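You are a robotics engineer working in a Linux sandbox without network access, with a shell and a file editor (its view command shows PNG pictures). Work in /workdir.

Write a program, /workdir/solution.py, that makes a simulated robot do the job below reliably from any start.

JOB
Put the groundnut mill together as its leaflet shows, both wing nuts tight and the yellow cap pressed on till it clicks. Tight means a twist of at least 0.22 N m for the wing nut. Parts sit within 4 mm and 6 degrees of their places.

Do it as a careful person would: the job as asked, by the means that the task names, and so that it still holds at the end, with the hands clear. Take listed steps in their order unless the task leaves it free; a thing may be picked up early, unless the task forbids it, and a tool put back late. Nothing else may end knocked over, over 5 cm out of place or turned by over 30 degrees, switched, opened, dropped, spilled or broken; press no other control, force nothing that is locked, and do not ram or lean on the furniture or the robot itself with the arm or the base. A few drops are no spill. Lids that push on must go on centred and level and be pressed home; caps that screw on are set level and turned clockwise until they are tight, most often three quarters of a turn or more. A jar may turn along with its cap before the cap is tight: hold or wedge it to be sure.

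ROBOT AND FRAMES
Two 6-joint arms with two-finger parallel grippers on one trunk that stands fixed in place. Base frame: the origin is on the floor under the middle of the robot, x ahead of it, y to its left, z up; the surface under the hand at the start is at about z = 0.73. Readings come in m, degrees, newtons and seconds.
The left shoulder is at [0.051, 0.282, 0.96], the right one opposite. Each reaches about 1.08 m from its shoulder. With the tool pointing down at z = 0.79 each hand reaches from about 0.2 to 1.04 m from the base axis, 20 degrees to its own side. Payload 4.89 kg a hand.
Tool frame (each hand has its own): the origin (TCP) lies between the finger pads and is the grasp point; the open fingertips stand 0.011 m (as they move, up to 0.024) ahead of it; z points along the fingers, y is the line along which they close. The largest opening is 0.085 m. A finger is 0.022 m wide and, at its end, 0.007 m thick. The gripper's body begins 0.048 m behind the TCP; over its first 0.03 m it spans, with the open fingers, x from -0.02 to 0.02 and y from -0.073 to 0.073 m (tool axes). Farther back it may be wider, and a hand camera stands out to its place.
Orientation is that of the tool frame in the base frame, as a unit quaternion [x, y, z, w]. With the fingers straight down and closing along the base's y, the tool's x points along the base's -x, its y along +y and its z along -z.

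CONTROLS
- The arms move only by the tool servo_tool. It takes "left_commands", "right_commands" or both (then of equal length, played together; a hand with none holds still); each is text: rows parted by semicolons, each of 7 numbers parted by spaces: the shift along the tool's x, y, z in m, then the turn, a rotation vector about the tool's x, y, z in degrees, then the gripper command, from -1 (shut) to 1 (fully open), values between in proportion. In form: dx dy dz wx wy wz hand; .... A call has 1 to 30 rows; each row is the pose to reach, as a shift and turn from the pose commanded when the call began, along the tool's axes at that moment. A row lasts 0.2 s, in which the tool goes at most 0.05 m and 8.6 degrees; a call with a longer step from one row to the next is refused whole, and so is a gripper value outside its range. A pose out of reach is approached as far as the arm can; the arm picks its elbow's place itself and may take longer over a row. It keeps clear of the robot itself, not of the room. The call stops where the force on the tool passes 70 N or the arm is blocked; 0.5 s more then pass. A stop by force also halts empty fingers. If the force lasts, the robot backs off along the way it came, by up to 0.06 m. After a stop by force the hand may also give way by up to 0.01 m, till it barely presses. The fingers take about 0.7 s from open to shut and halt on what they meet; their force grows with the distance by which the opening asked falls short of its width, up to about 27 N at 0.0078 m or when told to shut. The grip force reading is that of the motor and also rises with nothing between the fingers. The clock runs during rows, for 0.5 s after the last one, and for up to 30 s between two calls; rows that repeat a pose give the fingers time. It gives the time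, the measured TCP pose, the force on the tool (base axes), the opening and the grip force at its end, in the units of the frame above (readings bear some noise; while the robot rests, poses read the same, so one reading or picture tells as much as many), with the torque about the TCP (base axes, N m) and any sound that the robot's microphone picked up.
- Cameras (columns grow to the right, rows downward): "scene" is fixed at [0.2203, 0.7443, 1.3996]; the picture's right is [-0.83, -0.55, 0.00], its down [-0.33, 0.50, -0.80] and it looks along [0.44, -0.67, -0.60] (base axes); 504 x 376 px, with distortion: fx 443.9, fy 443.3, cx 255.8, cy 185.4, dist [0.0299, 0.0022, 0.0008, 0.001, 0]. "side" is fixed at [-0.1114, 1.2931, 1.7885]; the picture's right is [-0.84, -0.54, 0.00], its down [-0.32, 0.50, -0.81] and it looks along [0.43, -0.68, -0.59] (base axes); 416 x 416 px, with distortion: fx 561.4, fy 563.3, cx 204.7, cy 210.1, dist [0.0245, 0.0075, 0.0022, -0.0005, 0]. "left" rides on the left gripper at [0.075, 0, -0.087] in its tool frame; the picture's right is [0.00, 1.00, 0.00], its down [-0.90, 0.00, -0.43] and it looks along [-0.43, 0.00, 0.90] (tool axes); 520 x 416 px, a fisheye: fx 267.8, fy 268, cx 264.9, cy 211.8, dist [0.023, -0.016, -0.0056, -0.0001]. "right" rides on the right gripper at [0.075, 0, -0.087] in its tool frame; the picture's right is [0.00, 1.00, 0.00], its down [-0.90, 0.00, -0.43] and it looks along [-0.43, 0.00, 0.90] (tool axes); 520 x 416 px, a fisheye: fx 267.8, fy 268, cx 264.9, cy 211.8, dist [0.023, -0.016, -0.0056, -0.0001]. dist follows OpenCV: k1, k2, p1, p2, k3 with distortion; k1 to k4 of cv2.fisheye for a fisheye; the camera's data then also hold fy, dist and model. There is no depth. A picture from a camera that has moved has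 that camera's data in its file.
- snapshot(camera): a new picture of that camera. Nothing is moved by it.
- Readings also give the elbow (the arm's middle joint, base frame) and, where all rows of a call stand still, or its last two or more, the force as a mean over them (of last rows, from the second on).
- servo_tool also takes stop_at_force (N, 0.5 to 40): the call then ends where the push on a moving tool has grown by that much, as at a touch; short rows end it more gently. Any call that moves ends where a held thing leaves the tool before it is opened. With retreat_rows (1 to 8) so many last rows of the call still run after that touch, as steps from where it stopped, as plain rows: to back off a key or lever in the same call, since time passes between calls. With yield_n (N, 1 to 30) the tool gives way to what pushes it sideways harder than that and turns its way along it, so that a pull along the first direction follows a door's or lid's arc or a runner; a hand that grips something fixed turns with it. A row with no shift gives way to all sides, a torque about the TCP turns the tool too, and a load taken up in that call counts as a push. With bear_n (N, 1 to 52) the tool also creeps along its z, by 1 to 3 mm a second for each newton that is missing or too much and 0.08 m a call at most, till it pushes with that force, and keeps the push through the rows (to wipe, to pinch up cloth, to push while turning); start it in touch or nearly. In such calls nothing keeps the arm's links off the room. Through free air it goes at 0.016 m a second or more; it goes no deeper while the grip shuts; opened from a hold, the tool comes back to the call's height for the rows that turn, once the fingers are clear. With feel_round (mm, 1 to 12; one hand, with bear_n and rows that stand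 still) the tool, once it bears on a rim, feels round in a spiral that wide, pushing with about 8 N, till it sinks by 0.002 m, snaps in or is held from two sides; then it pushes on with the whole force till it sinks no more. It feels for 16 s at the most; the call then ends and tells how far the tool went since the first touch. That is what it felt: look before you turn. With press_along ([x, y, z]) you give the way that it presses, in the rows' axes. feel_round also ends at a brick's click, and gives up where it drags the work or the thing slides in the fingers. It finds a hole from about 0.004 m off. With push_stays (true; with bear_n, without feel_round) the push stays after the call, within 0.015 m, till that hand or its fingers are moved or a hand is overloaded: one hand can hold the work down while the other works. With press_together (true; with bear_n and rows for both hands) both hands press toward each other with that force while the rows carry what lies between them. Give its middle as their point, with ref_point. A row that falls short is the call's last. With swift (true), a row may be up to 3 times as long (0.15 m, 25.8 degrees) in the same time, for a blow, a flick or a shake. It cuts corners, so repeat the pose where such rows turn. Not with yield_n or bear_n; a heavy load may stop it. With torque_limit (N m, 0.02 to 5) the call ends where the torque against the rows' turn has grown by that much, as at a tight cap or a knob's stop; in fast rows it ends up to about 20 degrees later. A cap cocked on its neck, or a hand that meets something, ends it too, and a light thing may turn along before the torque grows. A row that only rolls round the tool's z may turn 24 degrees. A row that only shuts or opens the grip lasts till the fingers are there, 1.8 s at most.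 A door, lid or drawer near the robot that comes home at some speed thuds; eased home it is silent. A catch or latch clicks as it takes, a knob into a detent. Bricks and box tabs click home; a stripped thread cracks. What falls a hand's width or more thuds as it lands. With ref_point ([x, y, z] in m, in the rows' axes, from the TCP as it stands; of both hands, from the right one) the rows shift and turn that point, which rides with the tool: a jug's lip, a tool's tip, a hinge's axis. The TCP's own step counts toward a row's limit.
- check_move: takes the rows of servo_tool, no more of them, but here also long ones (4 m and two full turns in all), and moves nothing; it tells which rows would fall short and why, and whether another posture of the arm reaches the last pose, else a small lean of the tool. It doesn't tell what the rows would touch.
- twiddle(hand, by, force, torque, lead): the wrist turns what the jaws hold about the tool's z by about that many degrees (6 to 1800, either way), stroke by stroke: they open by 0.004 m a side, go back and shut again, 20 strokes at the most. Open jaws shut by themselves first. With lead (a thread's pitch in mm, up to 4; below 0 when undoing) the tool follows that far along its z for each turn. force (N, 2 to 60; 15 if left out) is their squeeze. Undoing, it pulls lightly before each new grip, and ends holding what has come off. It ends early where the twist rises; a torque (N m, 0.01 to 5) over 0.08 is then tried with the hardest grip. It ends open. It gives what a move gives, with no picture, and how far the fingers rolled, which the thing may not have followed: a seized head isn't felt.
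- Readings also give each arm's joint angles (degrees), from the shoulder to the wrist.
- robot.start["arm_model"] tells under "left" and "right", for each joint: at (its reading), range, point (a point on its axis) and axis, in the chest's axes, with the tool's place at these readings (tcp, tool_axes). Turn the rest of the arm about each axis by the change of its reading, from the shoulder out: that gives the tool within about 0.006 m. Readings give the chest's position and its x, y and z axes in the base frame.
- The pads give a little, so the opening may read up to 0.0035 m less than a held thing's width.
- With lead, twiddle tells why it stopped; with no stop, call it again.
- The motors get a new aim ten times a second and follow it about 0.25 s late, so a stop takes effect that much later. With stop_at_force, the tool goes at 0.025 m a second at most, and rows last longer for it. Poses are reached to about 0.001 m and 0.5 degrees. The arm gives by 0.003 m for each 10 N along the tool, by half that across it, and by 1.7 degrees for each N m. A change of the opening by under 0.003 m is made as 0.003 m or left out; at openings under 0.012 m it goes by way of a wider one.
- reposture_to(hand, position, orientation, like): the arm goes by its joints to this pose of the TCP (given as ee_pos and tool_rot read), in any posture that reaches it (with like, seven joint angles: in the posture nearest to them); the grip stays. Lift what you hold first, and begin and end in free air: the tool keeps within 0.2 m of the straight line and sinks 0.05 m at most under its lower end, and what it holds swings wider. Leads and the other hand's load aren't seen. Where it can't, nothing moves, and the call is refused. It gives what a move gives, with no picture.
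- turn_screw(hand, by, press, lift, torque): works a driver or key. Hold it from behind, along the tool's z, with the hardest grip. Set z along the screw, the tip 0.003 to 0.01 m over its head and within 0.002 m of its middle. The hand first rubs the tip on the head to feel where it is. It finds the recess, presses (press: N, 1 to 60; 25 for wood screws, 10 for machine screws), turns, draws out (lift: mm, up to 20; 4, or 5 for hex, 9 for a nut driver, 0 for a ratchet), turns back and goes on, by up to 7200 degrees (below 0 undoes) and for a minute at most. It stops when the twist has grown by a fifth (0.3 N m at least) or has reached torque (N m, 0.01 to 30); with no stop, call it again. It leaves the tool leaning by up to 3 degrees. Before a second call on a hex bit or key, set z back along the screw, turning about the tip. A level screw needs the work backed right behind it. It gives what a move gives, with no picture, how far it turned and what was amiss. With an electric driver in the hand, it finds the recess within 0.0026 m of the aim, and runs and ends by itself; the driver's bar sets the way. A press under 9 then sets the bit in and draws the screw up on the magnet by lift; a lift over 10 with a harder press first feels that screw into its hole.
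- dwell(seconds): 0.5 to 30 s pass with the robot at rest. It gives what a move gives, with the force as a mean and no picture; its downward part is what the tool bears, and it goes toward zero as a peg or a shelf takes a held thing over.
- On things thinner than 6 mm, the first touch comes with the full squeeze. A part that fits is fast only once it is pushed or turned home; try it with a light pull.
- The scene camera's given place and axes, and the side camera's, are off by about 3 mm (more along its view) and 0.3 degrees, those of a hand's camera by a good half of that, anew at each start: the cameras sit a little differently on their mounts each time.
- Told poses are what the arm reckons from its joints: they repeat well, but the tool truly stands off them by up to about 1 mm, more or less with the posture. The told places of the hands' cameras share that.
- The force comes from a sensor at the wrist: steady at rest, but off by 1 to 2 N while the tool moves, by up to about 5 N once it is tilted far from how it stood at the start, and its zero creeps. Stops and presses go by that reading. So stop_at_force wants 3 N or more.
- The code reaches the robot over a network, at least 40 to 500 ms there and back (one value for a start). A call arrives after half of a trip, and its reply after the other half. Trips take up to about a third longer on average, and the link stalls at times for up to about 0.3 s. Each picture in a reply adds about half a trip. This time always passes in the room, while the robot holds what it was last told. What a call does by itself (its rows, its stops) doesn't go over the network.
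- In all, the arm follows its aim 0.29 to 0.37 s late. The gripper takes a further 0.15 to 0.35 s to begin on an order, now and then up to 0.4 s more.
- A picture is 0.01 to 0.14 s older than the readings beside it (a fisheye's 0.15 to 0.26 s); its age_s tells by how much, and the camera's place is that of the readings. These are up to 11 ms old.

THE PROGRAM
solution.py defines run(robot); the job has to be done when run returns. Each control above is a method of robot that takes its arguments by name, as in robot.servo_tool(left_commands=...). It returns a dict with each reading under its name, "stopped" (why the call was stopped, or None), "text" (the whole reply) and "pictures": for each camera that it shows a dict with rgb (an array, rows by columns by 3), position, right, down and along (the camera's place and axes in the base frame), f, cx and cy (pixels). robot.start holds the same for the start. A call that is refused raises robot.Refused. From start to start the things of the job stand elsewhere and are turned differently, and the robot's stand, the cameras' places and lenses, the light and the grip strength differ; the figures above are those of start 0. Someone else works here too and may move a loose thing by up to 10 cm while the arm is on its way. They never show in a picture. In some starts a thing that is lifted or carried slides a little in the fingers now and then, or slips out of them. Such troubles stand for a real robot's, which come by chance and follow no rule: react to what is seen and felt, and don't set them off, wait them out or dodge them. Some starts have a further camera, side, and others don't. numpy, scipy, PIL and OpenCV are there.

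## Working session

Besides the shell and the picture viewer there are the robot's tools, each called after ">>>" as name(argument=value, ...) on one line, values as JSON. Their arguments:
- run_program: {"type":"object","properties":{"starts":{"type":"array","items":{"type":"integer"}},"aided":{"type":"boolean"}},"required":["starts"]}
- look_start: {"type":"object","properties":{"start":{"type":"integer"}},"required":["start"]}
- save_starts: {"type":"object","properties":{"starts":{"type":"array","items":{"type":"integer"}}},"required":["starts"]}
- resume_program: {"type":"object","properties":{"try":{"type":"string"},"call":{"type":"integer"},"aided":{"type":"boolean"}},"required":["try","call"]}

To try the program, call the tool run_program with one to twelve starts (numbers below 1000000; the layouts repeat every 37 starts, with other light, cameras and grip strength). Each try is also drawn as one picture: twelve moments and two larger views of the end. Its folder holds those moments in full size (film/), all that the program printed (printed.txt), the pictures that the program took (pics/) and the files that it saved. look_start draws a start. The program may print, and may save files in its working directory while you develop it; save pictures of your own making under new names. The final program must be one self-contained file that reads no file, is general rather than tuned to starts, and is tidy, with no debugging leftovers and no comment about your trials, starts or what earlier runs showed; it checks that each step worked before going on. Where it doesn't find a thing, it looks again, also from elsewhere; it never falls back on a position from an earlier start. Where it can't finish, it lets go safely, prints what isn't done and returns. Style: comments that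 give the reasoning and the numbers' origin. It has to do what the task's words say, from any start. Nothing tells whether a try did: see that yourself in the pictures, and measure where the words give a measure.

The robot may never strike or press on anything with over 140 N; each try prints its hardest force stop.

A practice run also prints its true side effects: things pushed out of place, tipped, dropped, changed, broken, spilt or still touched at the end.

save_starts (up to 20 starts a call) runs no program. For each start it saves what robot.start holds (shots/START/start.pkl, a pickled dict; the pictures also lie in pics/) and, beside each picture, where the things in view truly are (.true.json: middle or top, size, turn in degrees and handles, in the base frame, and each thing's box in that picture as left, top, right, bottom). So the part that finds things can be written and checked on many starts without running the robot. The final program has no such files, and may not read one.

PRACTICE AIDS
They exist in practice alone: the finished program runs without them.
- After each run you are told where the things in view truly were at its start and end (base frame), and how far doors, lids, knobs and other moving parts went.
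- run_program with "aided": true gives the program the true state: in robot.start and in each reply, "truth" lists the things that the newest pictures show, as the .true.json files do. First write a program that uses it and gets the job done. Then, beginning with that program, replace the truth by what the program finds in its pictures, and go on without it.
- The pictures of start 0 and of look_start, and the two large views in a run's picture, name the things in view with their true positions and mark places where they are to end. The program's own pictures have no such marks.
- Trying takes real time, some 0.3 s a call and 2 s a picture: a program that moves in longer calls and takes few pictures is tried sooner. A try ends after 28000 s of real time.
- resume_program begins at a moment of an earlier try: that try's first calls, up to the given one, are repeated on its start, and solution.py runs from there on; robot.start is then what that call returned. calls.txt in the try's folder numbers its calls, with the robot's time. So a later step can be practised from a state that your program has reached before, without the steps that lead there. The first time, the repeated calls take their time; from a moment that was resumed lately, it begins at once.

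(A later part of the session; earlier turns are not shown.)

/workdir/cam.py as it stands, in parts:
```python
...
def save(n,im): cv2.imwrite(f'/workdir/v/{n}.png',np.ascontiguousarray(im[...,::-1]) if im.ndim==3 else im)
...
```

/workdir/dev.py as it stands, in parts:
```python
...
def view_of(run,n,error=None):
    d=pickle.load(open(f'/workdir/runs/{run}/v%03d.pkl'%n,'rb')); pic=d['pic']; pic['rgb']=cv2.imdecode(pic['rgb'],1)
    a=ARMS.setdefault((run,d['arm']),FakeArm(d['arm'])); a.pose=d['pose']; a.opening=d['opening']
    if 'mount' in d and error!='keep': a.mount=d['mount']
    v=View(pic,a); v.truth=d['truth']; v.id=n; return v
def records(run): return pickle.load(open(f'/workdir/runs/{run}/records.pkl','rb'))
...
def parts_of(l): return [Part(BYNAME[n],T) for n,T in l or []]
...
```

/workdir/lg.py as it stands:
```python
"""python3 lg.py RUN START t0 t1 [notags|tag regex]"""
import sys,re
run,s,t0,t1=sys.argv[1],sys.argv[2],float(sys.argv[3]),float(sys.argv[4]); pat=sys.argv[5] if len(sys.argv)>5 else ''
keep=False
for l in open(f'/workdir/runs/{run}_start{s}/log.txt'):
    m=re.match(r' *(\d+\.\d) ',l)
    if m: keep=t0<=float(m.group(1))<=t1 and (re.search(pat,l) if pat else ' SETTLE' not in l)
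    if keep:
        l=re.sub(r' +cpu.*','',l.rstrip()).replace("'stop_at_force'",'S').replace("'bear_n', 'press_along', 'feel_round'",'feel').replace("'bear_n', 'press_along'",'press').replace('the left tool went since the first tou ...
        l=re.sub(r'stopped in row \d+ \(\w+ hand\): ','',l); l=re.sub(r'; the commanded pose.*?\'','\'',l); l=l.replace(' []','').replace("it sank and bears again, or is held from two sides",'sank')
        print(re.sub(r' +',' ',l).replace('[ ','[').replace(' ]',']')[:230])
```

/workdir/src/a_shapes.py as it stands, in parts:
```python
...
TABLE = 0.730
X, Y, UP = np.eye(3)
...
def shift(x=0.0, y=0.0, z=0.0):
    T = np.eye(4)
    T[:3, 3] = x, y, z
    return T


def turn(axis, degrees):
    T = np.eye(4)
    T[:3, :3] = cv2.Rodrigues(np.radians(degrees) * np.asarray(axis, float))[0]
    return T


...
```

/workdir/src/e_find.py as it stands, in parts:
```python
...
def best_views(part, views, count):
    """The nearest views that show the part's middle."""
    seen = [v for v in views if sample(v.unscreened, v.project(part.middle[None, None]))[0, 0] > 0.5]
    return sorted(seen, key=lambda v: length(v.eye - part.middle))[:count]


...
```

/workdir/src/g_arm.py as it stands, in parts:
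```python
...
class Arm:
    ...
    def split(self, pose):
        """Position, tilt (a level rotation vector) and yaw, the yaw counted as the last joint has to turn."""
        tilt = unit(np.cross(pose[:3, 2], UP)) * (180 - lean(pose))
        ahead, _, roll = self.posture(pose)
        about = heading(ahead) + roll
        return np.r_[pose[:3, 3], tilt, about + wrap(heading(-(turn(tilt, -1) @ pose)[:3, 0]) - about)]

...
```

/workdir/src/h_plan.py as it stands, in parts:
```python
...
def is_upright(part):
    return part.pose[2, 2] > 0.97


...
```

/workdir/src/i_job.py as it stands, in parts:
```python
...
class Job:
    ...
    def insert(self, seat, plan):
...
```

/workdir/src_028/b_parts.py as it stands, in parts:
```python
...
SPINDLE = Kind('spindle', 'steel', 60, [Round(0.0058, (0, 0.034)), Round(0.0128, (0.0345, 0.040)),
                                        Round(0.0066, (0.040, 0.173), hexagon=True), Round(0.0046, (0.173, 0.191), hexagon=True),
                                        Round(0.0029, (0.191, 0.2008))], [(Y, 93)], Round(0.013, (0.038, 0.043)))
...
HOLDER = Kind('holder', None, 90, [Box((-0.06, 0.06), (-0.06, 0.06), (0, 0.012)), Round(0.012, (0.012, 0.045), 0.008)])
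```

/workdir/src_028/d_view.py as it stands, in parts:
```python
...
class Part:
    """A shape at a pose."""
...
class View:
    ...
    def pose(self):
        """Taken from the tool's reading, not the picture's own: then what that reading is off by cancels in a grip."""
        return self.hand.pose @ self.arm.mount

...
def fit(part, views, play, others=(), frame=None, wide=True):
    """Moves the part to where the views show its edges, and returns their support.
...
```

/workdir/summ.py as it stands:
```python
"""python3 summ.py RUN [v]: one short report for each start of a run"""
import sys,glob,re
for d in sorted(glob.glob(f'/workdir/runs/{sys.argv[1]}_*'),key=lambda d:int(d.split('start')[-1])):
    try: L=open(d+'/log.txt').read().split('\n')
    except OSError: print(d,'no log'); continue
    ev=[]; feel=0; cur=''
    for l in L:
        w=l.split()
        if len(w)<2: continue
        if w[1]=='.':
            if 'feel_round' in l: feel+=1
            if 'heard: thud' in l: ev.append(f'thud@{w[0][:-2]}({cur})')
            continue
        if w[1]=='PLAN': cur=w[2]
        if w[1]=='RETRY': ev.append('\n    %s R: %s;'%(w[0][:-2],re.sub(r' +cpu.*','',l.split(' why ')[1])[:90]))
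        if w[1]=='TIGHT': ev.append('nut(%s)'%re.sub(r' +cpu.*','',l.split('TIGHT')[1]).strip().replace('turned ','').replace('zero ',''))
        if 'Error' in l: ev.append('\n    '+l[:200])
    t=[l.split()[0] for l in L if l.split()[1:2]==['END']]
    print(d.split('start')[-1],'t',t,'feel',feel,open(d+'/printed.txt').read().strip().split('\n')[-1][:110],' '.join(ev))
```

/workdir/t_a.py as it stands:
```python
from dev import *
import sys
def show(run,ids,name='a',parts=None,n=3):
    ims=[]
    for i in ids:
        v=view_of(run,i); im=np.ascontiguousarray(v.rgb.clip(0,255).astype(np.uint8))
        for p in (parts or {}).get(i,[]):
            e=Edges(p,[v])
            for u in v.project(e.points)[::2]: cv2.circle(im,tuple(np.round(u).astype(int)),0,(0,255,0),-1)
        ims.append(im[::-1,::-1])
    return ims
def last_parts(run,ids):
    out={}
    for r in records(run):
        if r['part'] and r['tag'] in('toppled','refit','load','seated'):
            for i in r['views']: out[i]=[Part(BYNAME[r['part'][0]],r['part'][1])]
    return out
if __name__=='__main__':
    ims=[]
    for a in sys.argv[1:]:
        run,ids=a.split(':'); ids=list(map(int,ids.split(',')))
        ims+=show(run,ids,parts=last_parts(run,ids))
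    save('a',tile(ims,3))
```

```bash
cd /workdir; python3 summ.py 029 | cut -c1-260; grep -h INJECT runs/029_*/log.txt; ls runs/029_start21 runs/029_start21/film | grep -v '^v[0-9]'
```

```text
13 t ['1137.0'] feel 1 Not done, because the fingers did not get the spindle. Still to mount: spindle, burr, worm, spacer, spacer, pl 
    251 R: the spindle slipped out of the fingers; 
    330 R: the spindle is not to be seen; 
    478 R: the spindle is not where it was; 
    610 R: the fingers did not get the spindle; 
    729 R: the spindle is not where it was; 
    868 R: the fingers did not get the spindle; 
    994 R: the fingers did not get the spindle; 
    1126 R: the fingers did not get the spindle;
21 t ['755.5'] feel 0 Not done, because there is no way to take the bush. Still to mount: bush, pan, spindle, burr, worm, spacer, sp 
    131 R: the bush slipped out of the fingers; 
    286 R: there is no way to take the bush; 
    354 R: there is no way to put the bush in; 
    426 R: there is no way to take the bush; 
    499 R: there is no way to take the bush; 
    569 R: there is no way to take the bush; 
    671 R: there is no way to put the bush in; 
    740 R: there is no way to take the bush;
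22 t ['2566.8'] feel 8 Not done, because there is no way to put the wing nut in. Still to mount: wing nut, crank, cap 
    246 R: the spindle slipped out of the fingers; 
    331 R: there is no way to take the spindle; 
    789 R: the worm is not where it was; 
    1142 R: the hopper slipped out of the fingers; 
    1589 R: the wing nut slipped out of the fingers; 
    1699 R: the wing nut has shifted in the fingers; nut(2166.1719 -0.3892) 
    2061 R: there is no way to take the wing nut; 
    2129 R: there is no way to take the wing nut; 
    2200 R: there is no way to take the wing nut; 
    2270 R: there is no way to put the wing nut in; 
    2341 R: there is no way to take the wing nut; 
    2411 R: there is no way to take the wing nut; 
    2484 R: there is no way to take the wing nut; 
    2554 R: there is no way to put the wing nut in;
23 t ['2107.0'] feel 2 Not done, because there is no way to take the spacer. Still to mount: spacer, bridge, wing nut, wing nut, cran 
    235 R: the spindle slipped out of the fingers; 
    395 R: there is no way to take the spindle; 
    530 R: there is no way to put the spindle in; 
    800 R: the left arm has no free way; 
    1366 R: the spacer slipped out of the fingers; 
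    1563 R: there is no way to take the spacer; 
    1638 R: there is no way to take the spacer; 
    1713 R: there is no way to put the spacer in; 
    1790 R: there is no way to take the spacer; 
    1865 R: there is no way to take the spacer; 
    1941 R: there is no way to take the spacer; 
    2016 R: there is no way to put the spacer in; 
    2093 R: there is no way to take the spacer;
24 t ['686.1'] feel 1 ValueError: not enough values to unpack (expected 3, got 0) 
    295 R: the spindle slipped out of the fingers; 
    603 R: the spindle is not in its seat; 
    ValueError: not enough values to unpack (expected 3, got 0)
26 t ['1889.4'] feel 3 The mill is together. 
    607 R: the hopper slipped out of the fingers; nut(2161.8489 -0.3509) nut(2165.1318 -0.36) 
    1499 R: the crank slipped out of the fingers; 
    1715 R: the cap slipped out of the fingers;
 251.0 INJECT spindle foot 0.057
 246.0 INJECT spindle foot 0.057
1142.9 INJECT hopper foot 0.070
 235.9 INJECT spindle foot 0.057
 295.3 INJECT spindle foot 0.057
 607.2 INJECT hopper foot 0.086
1499.3 INJECT crank foot 0.029
1715.3 INJECT cap foot 0.012
runs/029_start21:
calls.txt
film
film.png
log.txt
pics
printed.txt
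records.pkl
solution.py
states.pkl

runs/029_start21/film:
00_0s.png
01_23s.png
02_47s.png
03_100s.png
04_131s.png
05_171s.png
06_226s.png
07_283s.png
08_353s.png
09_490s.png
10_616s.png
11_756s.png
```

View /workdir/runs/029_start21/film.png

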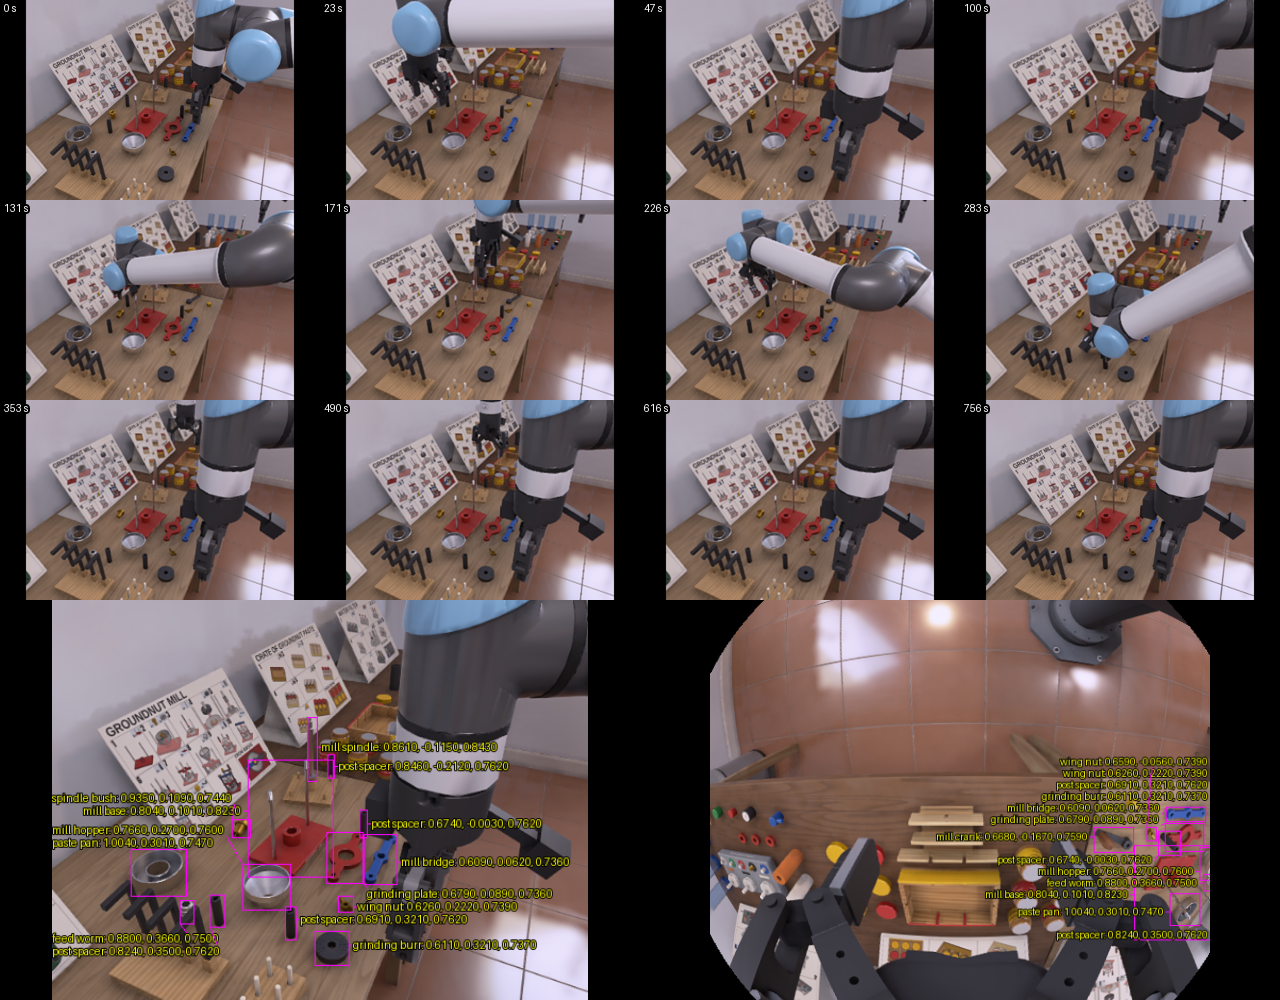

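```bash
cd /workdir; python3 lg.py 029 21 100 132 | tail -12; python3 lg.py 029 21 132 300 'PLAN|TOPPLED|RETRY|REFIT'; echo; python3 lg.py 029 22 1560 1590 | tail -9;  python3 lg.py 029 22 1590 1790 'PLAN|TOPPLED|RETRY|REFIT|LOAD'; python3 lg.py 029 22 1950 2070 'PLAN|TOPPLED|RETRY|REFIT|LOAD'; echo; python3 lg.py 029 23 1340 1367 | tail -9;  python3 lg.py 029 23 1367 1570 'PLAN|TOPPLED|RETRY|REFIT|LOAD'
```

```text
 110.8 PLAN bush [0.9597 0.1296 0.7477] left cost 1.0/3.0 tilt 15->15 roll -21->-38 rise 0.000 goal [0.8035 0.1008 0.749]
 116.5 . 54 l 19 [0.9573 0.1309 0.9624] roll -20.9 tilt 15.0 w 0.0433 F [0.0, -1.2, 0.7] tw -0.04
 118.8 . 55 l 8 [0.9576 0.1311 0.817] roll -21.4 tilt 15.0 w 0.0433 F [-0.1, -1.3, 0.9] tw -0.03
 118.8 REFIT bush [0.9594 0.1305 0.7477] sup 0.52 moved [-0.3 1. 0.] rot [0. 0. 0.] ERR [0.4 -0.5 -0.3] tilt 0/0.0 [23]
 121.0 . 57 l 6 [0.9571 0.132 0.8174] roll -20.8 tilt 15.4 w 0.0433 F [0.0, -1.0, 0.8] tw -0.04
 123.5 . 58 l 9 [0.9571 0.1321 0.7821] roll -21.4 tilt 14.9 w 0.0433 F [0.0, -1.1, 1.3] tw -0.03 [S]
 125.6 . 59 l 4 [0.9571 0.1322 0.7823] roll -21.4 tilt 15.0 w 0.0312 F [0.3, -0.9, 1.2] tw -0.02
 127.6 . 60 l 6 [0.9571 0.1321 0.8501] roll -21.4 tilt 14.9 w 0.0312 F [-0.1, -1.0, -0.2] tw -0.03
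 129.3 . 61 l 12 [0.8836 0.1178 0.8758] roll -29.3 tilt 14.9 w 0.0000 F [0.0, -0.7, 0.1] tw -0.05 ['the held thing left the tool']
 131.5 . 62 l 4 [0.8836 0.1178 0.8759] roll -29.3 tilt 14.8 w 0.0452 F [0.1, -1.3, 0.8] tw -0.03
 131.5 RETRY why the bush slipped out of the fingers
 131.5 STEP 62 recover 0 bush
 232.2 TOPPLED bush [0.9358 0.1093 0.7443] sup 0.46 moved [1.9 1.1 -3.4] rot [-2.2 -0.4 -2.7] ERR [0.8 0.3 0.3] tilt 79/79.7 [44, 45]
 232.2 PLAN spacer [0.9442 0.0216 0.7619] left cost 2.1/4.2 tilt 15->15 roll 1->-21 rise 0.000 goal [0.825 0.35 0.73]
 239.5 REFIT spacer [0.9461 0.0226 0.7619] sup 0.62 moved [1.9 1. 0.] rot [0. 0. 0.] ERR [0.1 -0.4 -0.1] tilt 0/0.0 [46]
 259.5 PLAN spacer [0.9142 0.214 0.7619] left cost 0.1/1.1 tilt 0->0 roll -100->-108 rise 0.000 goal [0.69 0.32 0.73]
 265.9 REFIT spacer [0.9135 0.2155 0.7619] sup 0.65 moved [-0.7 1.5 0.] rot [0. 0. 0.] ERR [-0.5 -0.5 -0.1] tilt 0/0.0 [47]
 286.2 RETRY why there is no way to take the bush

1578.3 . 700 r 3 [0.5313 -0.1401 0.7958] roll 49.8 tilt 30.0 w 0.0304 F [-2.5, -0.7, -1.5] tw 0.05
1578.3 REFIT wing nut [0.5298 -0.1456 0.7387] sup 0.45 moved [-0.2 -0.2 0.] rot [0. 0. -0.4] ERR [-0.2 0.4 -0.3] yaw 0.3 tilt 0/0.0 [221]
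1580.5 . 702 r 6 [0.5309 -0.1393 0.7958] roll 49.4 tilt 30.2 w 0.0304 F [-2.5, -0.8, -0.9] tw 0.05
1583.3 . 703 r 10 [0.5302 -0.1393 0.7596] roll 49.4 tilt 29.8 w 0.0304 F [-2.5, -0.8, -1.2] tw 0.05 [S]
1585.3 . 704 r 4 [0.5302 -0.1393 0.7596] roll 49.4 tilt 29.8 w 0.0163 F [-2.7, -1.0, -1.2] tw 0.05
1586.9 . 705 r 5 [0.5304 -0.1389 0.8077] roll 49.4 tilt 29.8 w 0.0000 F [-2.1, -0.9, -2.2] tw 0.04 ['the held thing left the tool']
1589.1 . 706 r 4 [0.5304 -0.1388 0.8078] roll 49.4 tilt 29.8 w 0.0300 F [-2.2, -0.8, -2.1] tw 0.06
1589.1 RETRY why the wing nut slipped out of the fingers
1589.1 STEP 706 recover 12 wing nut
1659.5 PLAN wing nut [0.5405 -0.1452 0.7387] left cost 5.9/8.9 tilt 45->45 roll 99->101 rise 0.000 goal [0.757 -0.001 0.9045]
1674.7 REFIT spindle [0.7584 0.0684 0.8514] sup 0.34 moved [0.1 -0.1 0.] rot [0. 0. 0.6] ERR [0.4 0.4 -0.6] yaw -2.5 tilt 0/0.0 [242, 243]
1674.7 PLAN wing nut [0.5405 -0.1452 0.7387] left cost 5.7/8.8 tilt 45->45 roll -81->-79 rise 0.000 goal [0.7578 0.0004 0.9045]
1683.7 REFIT wing nut [0.5409 -0.1457 0.7387] sup 0.54 moved [0.4 -0.4 0.] rot [0. 0. -0.4] ERR [-0.1 -0.7 -0.3] yaw 1.3 tilt 0/0.0 [244]
1699.0 LOAD wing nut [0.7574 0.0003 0.9334] sup 0.38 moved [-0.1 -0. 0.5] rot [-0. -0.3 -0.] ERR [0.4 -0.7 -0.6] yaw 1.5 tilt 0/0.4 why 0.40 [245]
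1699.0 RETRY why the wing nut has shifted in the fingers
1735.4 REFIT spindle [0.7583 0.0681 0.8514] sup 0.32 moved [-0.1 0.1 0.] rot [0. 0. 1.] ERR [0.3 0.1 -0.6] yaw -1.5 tilt 0/0.0 [246, 247]
2061.1 REFIT spindle [0.7582 0.0672 0.8514] sup 0.43 moved [-0.1 0.1 0.] rot [0. 0. 0.3] ERR [0.2 -0.8 -0.6] yaw -1.0 tilt 0/0.0 [274, 275]
2061.1 RETRY why there is no way to take the wing nut

1352.9 REFIT spacer [0.956 -0.1074 0.7619] sup 0.74 moved [0.2 0.6 0.] rot [0. 0. 0.] ERR [-1. 0.6 -0.1] tilt 0/0.0 [186]
1355.4 . 590 r 6 [0.9533 -0.1086 0.8389] roll 19.6 tilt 15.3 w 0.0305 F [1.3, -0.3, -0.2] tw -0.00
1358.3 . 591 r 10 [0.9538 -0.1097 0.8021] roll 19.7 tilt 14.7 w 0.0305 F [1.6, -0.6, 0.3] tw 0.00 [S]
1360.4 . 592 r 4 [0.9538 -0.1097 0.8022] roll 19.7 tilt 14.7 w 0.0185 F [1.7, -0.4, 0.7] tw -0.01
1362.6 . 593 r 6 [0.9538 -0.1097 0.8592] roll 19.7 tilt 14.7 w 0.0185 F [1.5, -0.5, -1.2] tw -0.00
1364.1 . 594 r 22 [0.9183 -0.0584 0.8594] roll 19.3 tilt 14.8 w 0.0000 F [1.8, -0.5, 0.3] tw -0.00 ['the held thing left the tool']
1366.4 . 595 r 4 [0.9184 -0.0585 0.8593] roll 19.3 tilt 14.8 w 0.0319 F [1.8, -0.5, 0.2] tw 0.01
1366.4 RETRY why the spacer slipped out of the fingers
1366.4 STEP 595 recover 9 spacer
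1439.8 PLAN spacer [0.946 -0.0944 0.7619] right cost 1.8/2.8 tilt 15->15 roll 19->18 rise 0.000 goal [0.8063 0.112 0.82]
1467.5 REFIT spindle [0.8071 0.1812 0.8514] sup 0.50 moved [0.5 0. 0.] rot [0. 0. -0.1] ERR [0.1 1.2 -0.6] yaw -0.2 tilt 0/0.0 [207, 208]
1467.5 PLAN spacer [0.946 -0.0944 0.7619] right cost 1.1/2.1 tilt 15->15 roll 34->34 rise 0.000 goal [0.8053 0.1128 0.82]
1476.4 REFIT spacer [0.9472 -0.0943 0.7619] sup 0.74 moved [1.2 0.1 0.] rot [0. 0. 0.] ERR [-0.8 0.7 -0.1] tilt 0/0.0 [209]
1492.8 LOAD spacer [0.805 0.1127 0.9569] sup 0.58 moved [-0.4 0.3 -0.4] rot [-0.1 -0.5 0.] ERR [-1. 0.7 -0.1] tilt 1/0.2 why 0.58 [210]
1524.8 REFIT spindle [0.8071 0.1808 0.8514] sup 0.54 moved [-0.6 0.1 0.] rot [0. 0. 1.] ERR [0.1 0.8 -0.6] yaw 0.8 tilt 0/0.0 [211, 212]
1524.8 PLAN wing nut [0.8235 0.3532 0.7387] left cost 0.7/0.8 tilt 0->0 roll -64->-65 rise 0.000 goal [0.795 0.365 0.73]
1546.6 REFIT wing nut [0.8245 0.3516 0.7387] sup 0.48 moved [1. -1.5 0.] rot [0. 0. -2.4] ERR [0.5 -0.4 -0.3] yaw -0.4 tilt 0/0.0 [213]
1563.8 RETRY why there is no way to take the spacer
```

```bash
cd /workdir; python3 lg.py 029 13 251 1000 'PLAN|TOPPLED|RETRY|REFIT|LOAD' | grep -v FOUND; grep -A20 FOUND runs/029_start13/log.txt | grep spindle | cut -c1-120;  echo; python3 lg.py 029 24 296 610 'PLAN|TOPPLED|RETRY|REFIT|LOAD|LOWERED|SEATED'
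```

```text
 251.0 RETRY why the spindle slipped out of the fingers
 330.9 RETRY why the spindle is not to be seen
 358.2 REFIT bush [0.8351 0.1379 0.7667] sup 0.37 moved [0.1 0.2 0.] rot [0. 0. 0.] ERR [0.1 0.9 -0.3] tilt 0/0.0 [53, 54]
 438.1 PLAN spindle [0.806 0.0729 0.8424] left cost 1.1/1.1 tilt 0->0 roll 45->50 rise 0.000 goal [0.8345 0.1371 0.751]
 467.5 REFIT bush [0.8346 0.1378 0.7667] sup 0.43 moved [-0.5 -0. 0.] rot [0. 0. 0.] ERR [-0.4 0.8 -0.3] tilt 0/0.0 [75, 76]
 467.5 PLAN spindle [0.806 0.0729 0.8424] left cost 0.2/0.2 tilt 0->0 roll 45->50 rise 0.000 goal [0.8346 0.1378 0.751]
 474.0 REFIT spindle [0.8069 0.0768 0.8424] sup 0.24 moved [0.9 3.9 0.] rot [0. 0. -19.2] ERR [7.9 2.8 65.4] yaw -23.5 tilt 73/0.0 [77]
 474.0 PLAN spindle [0.8069 0.0768 0.8424] left cost 0.3/0.4 tilt 0->0 roll -34->-10 rise 0.000 goal [0.8346 0.1378 0.751]
 478.8 REFIT spindle [0.8075 0.0771 0.8424] sup 0.08 moved [0.6 0.3 0.] rot [0. 0. 0.] ERR [8.5 3.1 65.4] yaw -23.4 tilt 73/0.0 [78]
 478.8 RETRY why the spindle is not where it was
 560.6 PLAN spindle [0.8073 0.0893 0.8424] left cost 0.7/0.7 tilt 0->0 roll 104->110 rise 0.000 goal [0.8345 0.137 0.751]
 589.7 REFIT bush [0.8342 0.138 0.7667] sup 0.42 moved [-0.4 0.1 0.] rot [0. 0. 0.] ERR [-0.8 1. -0.3] tilt 0/0.0 [99, 100]
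 589.7 PLAN spindle [0.8073 0.0893 0.8424] left cost 0.2/0.3 tilt 0->0 roll -76->-70 rise 0.000 goal [0.8342 0.138 0.751]
 599.5 REFIT spindle [0.8068 0.0872 0.8424] sup 0.17 moved [-0.6 -2.1 0.] rot [0. 0. -20.7] ERR [7.8 13.2 65.4] yaw -24.9 tilt 73/0.0 [101]
 610.8 RETRY why the fingers did not get the spindle
 692.0 PLAN spindle [0.8068 0.0872 0.8424] left cost 1.4/1.4 tilt 0->0 roll -76->-70 rise 0.000 goal [0.8339 0.1373 0.751]
 721.6 REFIT bush [0.8343 0.1379 0.7667] sup 0.42 moved [0. -0.3 0.] rot [0. 0. 0.] ERR [-0.7 0.9 -0.3] tilt 0/0.0 [122, 123]
 721.6 PLAN spindle [0.8068 0.0872 0.8424] left cost 0.0/0.0 tilt 0->0 roll -16->-10 rise 0.000 goal [0.8343 0.1379 0.751]
 729.9 REFIT spindle [0.8031 0.0863 0.8424] sup 0.05 moved [-3.7 -0.9 0.] rot [0. 0. -20.1] ERR [4.1 12.3 65.4] yaw -24.3 tilt 73/0.0 [124]
 729.9 RETRY why the spindle is not where it was
 809.7 PLAN spindle [0.8076 0.0912 0.8424] left cost 1.1/1.1 tilt 0->0 roll 44->50 rise 0.000 goal [0.8338 0.1372 0.751]
 837.8 REFIT bush [0.8342 0.1377 0.7667] sup 0.41 moved [-0.1 0.1 0.] rot [0. 0. 0.] ERR [-0.8 0.7 -0.3] tilt 0/0.0 [145, 146]
 837.8 PLAN spindle [0.8076 0.0912 0.8424] left cost 0.7/0.8 tilt 0->0 roll -136->-130 rise 0.000 goal [0.8342 0.1377 0.751]
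 849.1 REFIT spindle [0.8139 0.0857 0.8424] sup 0.22 moved [6.3 -5.6 0.] rot [0. 0. -0.] ERR [14.9 11.7 65.4] yaw -4.1 tilt 73/0.0 [147]
 849.1 PLAN spindle [0.8139 0.0857 0.8424] left cost 0.0/0.0 tilt 0->0 roll 44->50 rise 0.000 goal [0.8342 0.1377 0.751]
 857.5 REFIT spindle [0.8133 0.0833 0.8424] sup 0.25 moved [-0.7 -2.4 0.] rot [0. 0. -18.8] ERR [14.3 9.3 65.4] yaw -22.9 tilt 73/0.0 [148]
 868.8 RETRY why the fingers did not get the spindle
 948.5 PLAN spindle [0.8133 0.0833 0.8424] left cost 1.3/1.4 tilt 0->0 roll -135->-130 rise 0.000 goal [0.8337 0.1375 0.751]
 977.1 REFIT bush [0.8343 0.1377 0.7667] sup 0.40 moved [0.1 0.1 0.] rot [0. 0. 0.] ERR [-0.7 0.7 -0.3] tilt 0/0.0 [169, 170]
 977.1 PLAN spindle [0.8133 0.0833 0.8424] left cost 0.0/0.0 tilt 0->0 roll 45->50 rise 0.000 goal [0.8343 0.1377 0.751]
 983.0 REFIT spindle [0.8137 0.0835 0.8424] sup 0.26 moved [0.4 0.2 0.] rot [0. 0. -19.3] ERR [14.7 9.5 65.4] yaw -23.4 tilt 73/0.0 [171]
 994.8 RETRY why the fingers did not get the spindle
          spindle [ 0.7547 -0.016   0.8424] lean 0 ERR [-0.3 -1.  -0.6] yaw -25.0 tilt 0/0.0
 330.9 STEP 149 advance 2 spindle
 330.9 RETRY  why the spindle is not to be seen  cpu 34
          spindle [0.806  0.0729 0.8424] lean 0 ERR [ 7.  -1.1 65.4] yaw -4.2 tilt 73/0.0
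 438.1 STEP 200 advance 2 spindle
          spindle [0.8073 0.0893 0.8424] lean 0 ERR [ 8.3 15.3 65.4] yaw -4.2 tilt 73/0.0
 560.6 STEP 257 advance 2 spindle
          spindle [0.8068 0.0872 0.8424] lean 0 ERR [ 7.8 13.2 65.4] yaw -4.2 tilt 73/0.0
 692.0 STEP 316 advance 2 spindle
          spindle [0.8076 0.0912 0.8424] lean 0 ERR [ 8.6 17.2 65.4] yaw -4.1 tilt 73/0.0
 809.7 STEP 370 advance 2 spindle
          spindle [0.8133 0.0833 0.8424] lean 0 ERR [14.3  9.3 65.4] yaw -4.1 tilt 73/0.0
 948.5 STEP 432 advance 2 spindle
          spindle [0.8137 0.0835 0.8424] lean 0 ERR [14.7  9.5 65.4] yaw -4.1 tilt 73/0.0
1074.3 STEP 490 advance 2 spindle

 396.8 TOPPLED spindle [0.7896 -0.0662 0.7478] sup 0.43 moved [-0.8 0.3 3.9] rot [0.2 -0.2 -0.2] ERR [0.6 -0.2 0.8] yaw 25.2 tilt 98/97.3 [56, 57]
 396.8 PLAN spindle [0.7896 -0.0662 0.7478] left cost 3.7/18.5 tilt 15->15 roll -113->-18 rise 0.000 goal [0.5812 0.1502 0.759]
 406.7 REFIT spindle [0.789 -0.0662 0.7478] sup 0.44 moved [-0.6 -0. 0.] rot [0. 0. -0.] ERR [0. -0.2 0.8] yaw 25.2 tilt 98/97.3 [58]
 539.7 TOPPLED spindle [0.4973 0.2023 0.7448] sup 0.33 moved [1.7 2.9 -2.4] rot [1.6 2.7 -0.4] ERR [2.3 2.3 4.8] yaw 5.2 tilt 93/94.3 [79, 80]
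 539.7 PLAN spindle [0.4973 0.2023 0.7448] right cost 3.1/6.7 tilt 45->49 roll 92->-20 rise 0.000 goal [0.7429 0.0641 0.751]
 552.1 REFIT bush [0.7424 0.0644 0.7667] sup 0.60 moved [0.3 -0.4 0.] rot [0. 0. 0.] ERR [0.4 -0.6 -0.3] tilt 0/0.0 [81, 82]
 552.1 PLAN spindle [0.4973 0.2023 0.7448] right cost 3.1/6.5 tilt 45->49 roll -92->-59 rise 0.008 goal [0.7424 0.0644 0.751]
 562.1 REFIT spindle [0.4943 0.2043 0.7448] sup 0.32 moved [-3. 2. 0.] rot [-0. 0. 0.3] ERR [-0.7 4.3 4.8] yaw 5.5 tilt 93/94.3 [83]
 562.1 PLAN spindle [0.4943 0.2043 0.7448] right cost 3.1/6.6 tilt 45->49 roll -92->-59 rise 0.008 goal [0.7424 0.0644 0.751]
 565.5 REFIT spindle [0.4929 0.2051 0.7448] sup 0.29 moved [-1.4 0.8 0.] rot [0. 0. 0.] ERR [-2.1 5.1 4.8] yaw 5.5 tilt 93/94.3 [84]
 583.8 LOAD spindle [0.7416 0.0654 0.8936] sup 0.21 moved [0.6 -0.1 0.5] rot [-0. 0.2 -0.] ERR [13.6 -19.6 -1.4] yaw -0.0 tilt 29/0.4 why 0.27 [85]
 590.7 LOWERED foot 0.0288 through 0.0316
 603.7 REFIT spindle [0.7446 0.0625 0.8514] sup 0.13 moved [2.1 -2.3 0.] rot [0. 0. 0.1] ERR [-63.4 72.5 85.4] yaw 18.2 tilt 110/0.0 [86, 87]
 603.7 SEATED spindle [0.7444 0.063 0.8489] sup 0.09 moved [1.9 -1.8 -2.5] rot [0. 0. -2.1] ERR [-63.6 73. 82.9] yaw 15.9 tilt 110/0.0 colour 0.0 [86, 87]
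 603.7 SEATED spindle [0.7465 0.0683 0.8827] sup 0.16 moved [3.9 3.4 31.3] rot [-2.1 2.5 5.4] ERR [-61.5 78.3 116.7] yaw 23.4 tilt 110/3.3 colour 0.2412 [86, 87]
 603.7 RETRY why the spindle is not in its seat
```

View /workdir/runs/029_start24/film.png

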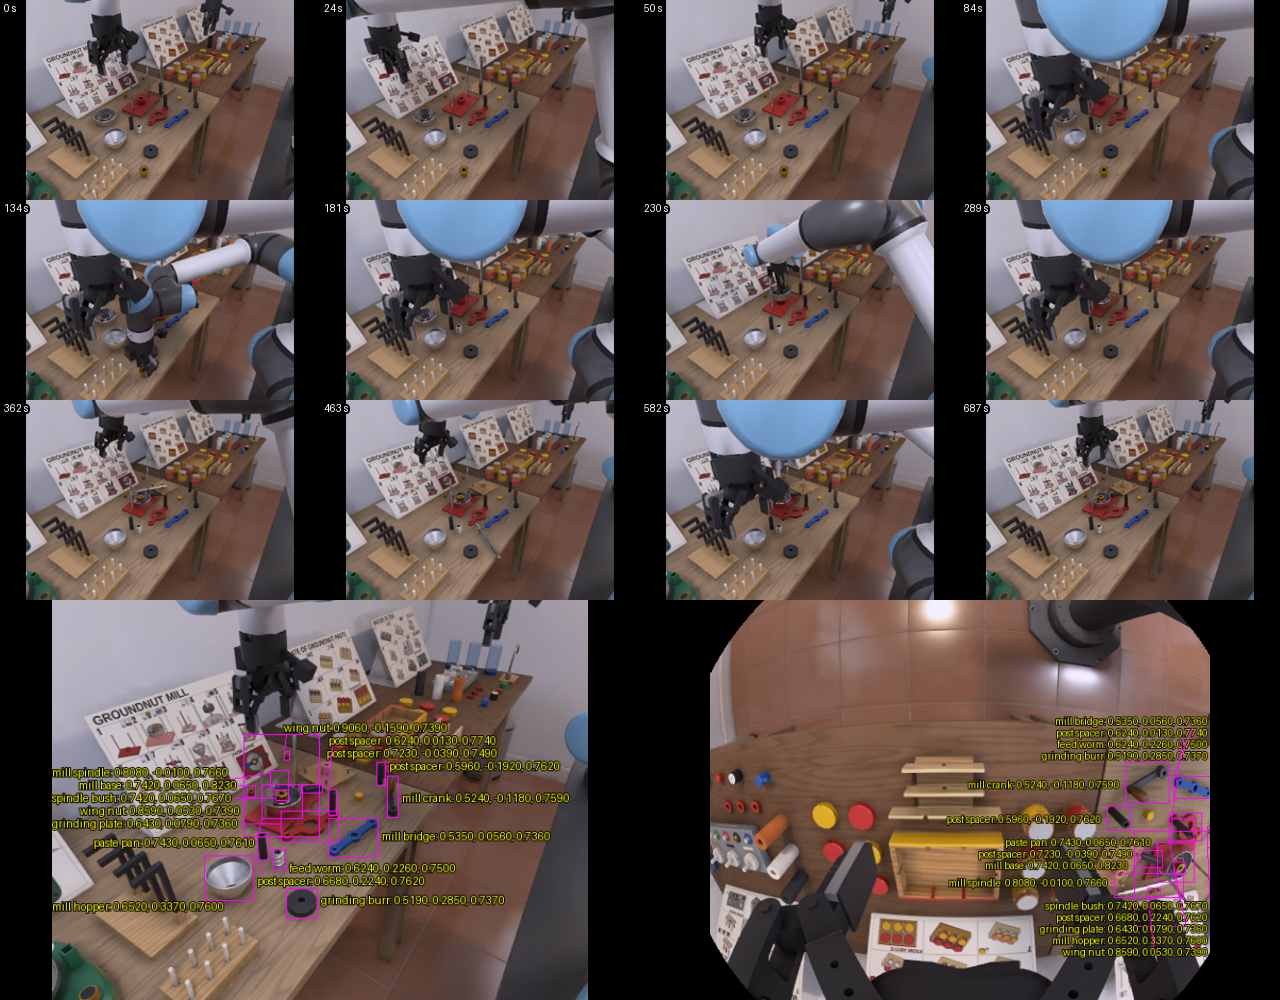

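```bash
cd /workdir; python3 t_a.py 029_start24:84,85,86 029_start13:53,54,77; python3 lg.py 029 22 246 800 'PLAN sp|TOPPLED|RETRY|LOAD sp'; python3 lg.py 029 23 246 1000 'PLAN spi|TOPPLED|RETRY|LOAD spi'
```

```text
 246.0 RETRY why the spindle slipped out of the fingers
 331.7 TOPPLED spindle [0.8645 0.0081 0.7423] sup 0.50 moved [0.9 1.2 -0.1] rot [0.7 -0.2 0.2] ERR [0.5 1.1 0.3] yaw 27.1 tilt 95/94.1 [54, 55]
 331.7 RETRY why there is no way to take the spindle
 404.3 PLAN spindle [0.8645 0.0081 0.7423] right cost 3.7/20.3 tilt 15->15 roll -125->-0 rise 0.000 goal [0.5817 0.0401 0.7494]
 532.9 TOPPLED spindle [0.4953 -0.0125 0.7439] sup 0.29 moved [0.7 -2.1 1.9] rot [-0.2 0.4 0.1] ERR [1.3 -2.5 1.9] yaw 3.1 tilt 94/93.3 [97, 98]
 532.9 PLAN spindle [0.4953 -0.0125 0.7439] left cost 2.8/16.2 tilt 0->0 roll -119->-160 rise 0.000 goal [0.8768 0.2409 0.747]
 657.8 TOPPLED spindle [0.7799 0.2177 0.742] sup 0.33 moved [-0.4 3.4 0.1] rot [0.3 -0.9 -0.6] ERR [-0.1 3.7 2.] yaw 5.8 tilt 93/94.1 [120, 121]
 657.8 PLAN spindle [0.7799 0.2177 0.7422] left cost 3.7/7.4 tilt 45->49 roll -160->15 rise 0.000 goal [0.7577 0.067 0.751]
 667.1 PLAN spindle [0.7799 0.2177 0.7422] left cost 3.7/7.4 tilt 45->49 roll -160->15 rise 0.000 goal [0.758 0.0679 0.751]
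 693.1 LOAD spindle [0.7601 0.0687 0.893] sup 0.19 moved [-1. 0.5 2.4] rot [0.7 -2.5 -0.8] ERR [0.1 1.7 1.] yaw 23.5 tilt 4/2.7 why 0.30 [125]
 789.3 RETRY why the worm is not where it was
 343.5 TOPPLED spacer [0.8902 0.1943 0.7366] sup 0.51 moved [0.6 -1.5 -1.2] rot [5.7 3.9 -0.1] ERR [0.2 0.3 -2.4] tilt 90/89.9 [53, 54]
 351.5 TOPPLED spindle [0.9258 0.1693 0.7402] sup 0.54 moved [-3. 1.3 6.2] rot [4. -1.7 2.] ERR [-0.2 -0.7 0.2] yaw -28.7 tilt 93/91.8 [55, 56]
 395.1 RETRY why there is no way to take the spindle
 502.4 TOPPLED spindle [0.9258 0.1693 0.7395] sup 0.57 moved [-2.1 -0.4 3.3] rot [0.3 -0.1 0.] ERR [-0.2 -0.7 -0.5] yaw 28.0 tilt 93/92.5 [79, 80]
 530.4 RETRY why there is no way to put the spindle in
 633.8 TOPPLED spacer [0.8903 0.194 0.7369] sup 0.51 moved [-2. -2.5 2.3] rot [5.7 3.4 3.2] ERR [0.3 0. -2.1] tilt 90/89.5 [102, 103]
 633.8 PLAN spindle [0.9258 0.1693 0.7401] left cost 0.8/15.6 tilt 0->0 roll -107->-33 rise 0.000 goal [0.9119 0.2548 0.7446]
 770.7 TOPPLED spindle [0.8275 0.3043 0.7333] sup 0.51 moved [2.4 -1.5 -5.2] rot [-0.1 -0.2 0.2] ERR [2.5 -1.7 -6.7] yaw 28.6 tilt 93/93.2 [125, 126]
 770.7 PLAN spindle [0.8275 0.3043 0.7407] left cost 4.1/8.7 tilt 30->63 roll 145->5 rise 0.000 goal [0.8071 0.1803 0.751]
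 779.5 PLAN spindle [0.8275 0.3043 0.7407] left cost 4.1/8.6 tilt 30->63 roll 145->5 rise 0.000 goal [0.8076 0.1794 0.751]
 800.8 RETRY why the left arm has no free way
 922.5 TOPPLED spindle [0.8281 0.3073 0.7372] sup 0.43 moved [2. 1.7 -3.6] rot [-0.4 -0.6 -0.] ERR [3.1 2.3 -2.8] yaw 4.9 tilt 93/94.0 [150, 151]
 922.5 PLAN spindle [0.8281 0.3073 0.742] left cost 3.7/7.8 tilt 38->56 roll 147->6 rise 0.000 goal [0.8072 0.181 0.751]
 931.3 PLAN spindle [0.8281 0.3073 0.742] left cost 4.6/8.7 tilt 38->56 roll 147->6 rise 0.000 goal [0.8075 0.1791 0.751]
 963.6 LOAD spindle [0.8078 0.1794 0.894] sup 0.41 moved [-0.5 0. 0.] rot [0.2 -0.6 -0.2] ERR [-2.2 -0.6 -0.] yaw 27.2 tilt 2/0.9 why 0.46 [155]
```

View /workdir/v/a.png

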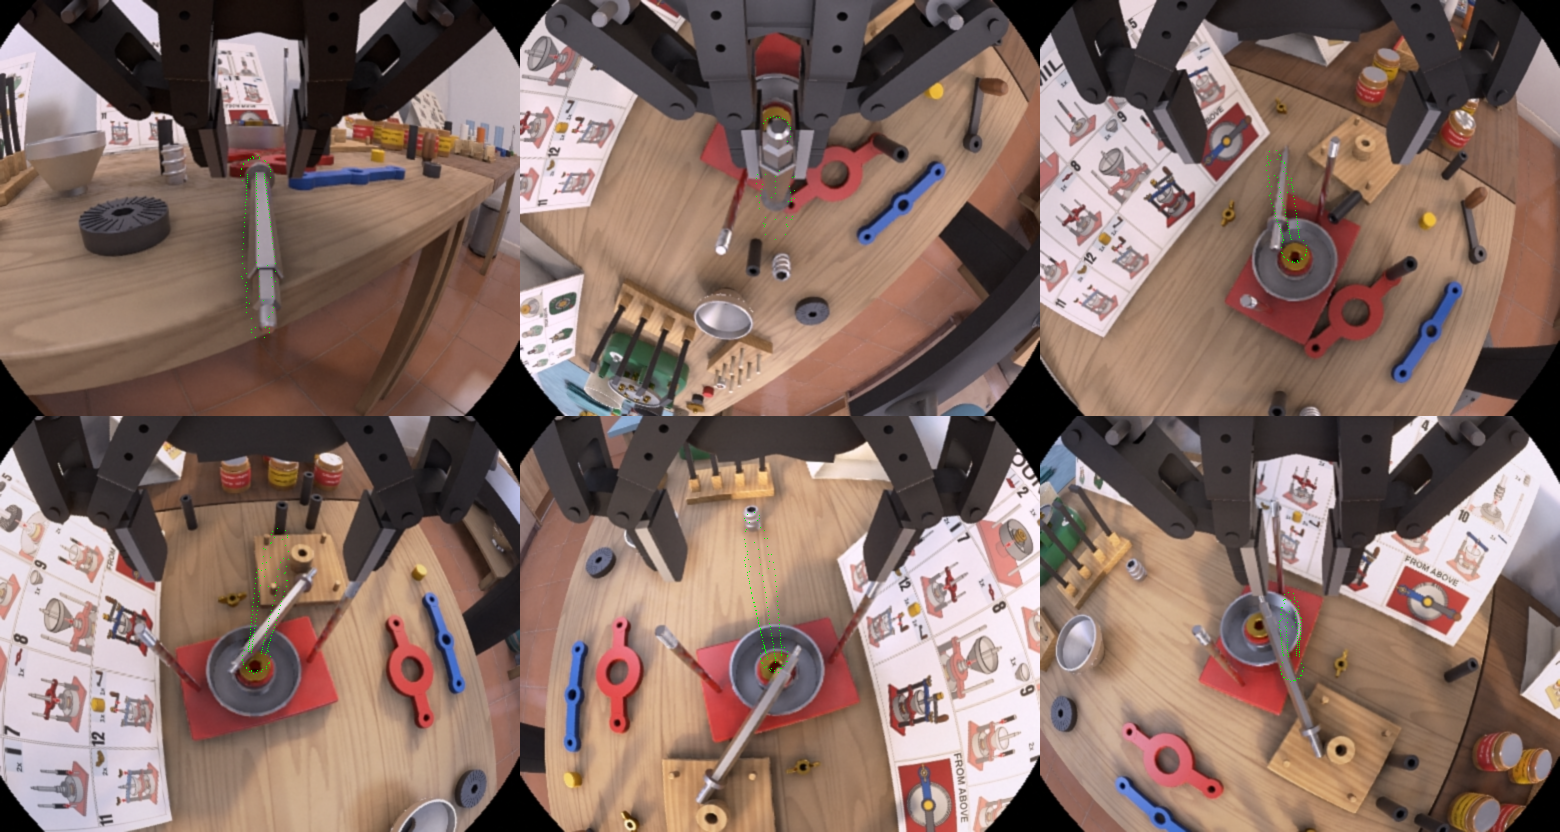

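```bash
cd /workdir; cat > t_k.py <<'EOF'
from dev import *
import sys,os
def holder_support(sp,V,others):
    tries=[Part(HOLDER, shift(*sp.pose[:2, 3], TABLE) @ turn(UP, yaw)) for yaw in range(0, 90, 10)]
    near=best_views(tries[0],V,4)
    return max(fit(h,near,(0,0,0,0,0,4),others) for h in tries)
for d in sorted(glob.glob('runs/02[79]_*')):
    run=d.split('/')[1]
    R=records(run); sv=[i for i,r in enumerate(R) if r['tag']=='survey']; out=[]
    for i in sv[:1]+(sv[1:] if '29_start13' in run else []):
        V=[view_of(run,n) for n in R[i]['views'][::2]]
        fl=[r for r in R[i:] if r['tag']=='found']
        if not fl: continue
        fl=fl[0]; loose=parts_of(fl['loose'])
        for p in loose:
            if p.kind is SPINDLE and is_upright(p): out.append(round(holder_support(p,V,[p]),2))
    print(run,*out)
EOF
python3 t_k.py; python3 - <<'EOF'
import sys; sys.path.insert(0,'/workdir')
from dev import *
v=view_of('029_start13',77); w=view_of('029_start13',53)
a=cv2.resize(v.rgb.clip(0,255).astype(np.uint8)[::-1,::-1][250:410,220:380],None,fx=4,fy=4,interpolation=cv2.INTER_CUBIC)
b=cv2.resize(w.rgb.clip(0,255).astype(np.uint8)[::-1,::-1][80:240,220:380],None,fx=4,fy=4,interpolation=cv2.INTER_CUBIC)
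save('a',np.hstack([a,b]))
EOF
```

```text
027_start0 0.34
027_start15 0.43
027_start25 0.49
027_start33 0.34
027_start34 0.41
027_start4 0.35
027_start6 0.31
027_start7 0.38
029_start13 0.47 0.13 0.17 0.17 0.18 0.2 0.19
029_start21 0.38
029_start22 0.42
029_start23 0.48
029_start24 0.38
029_start26 0.38
```

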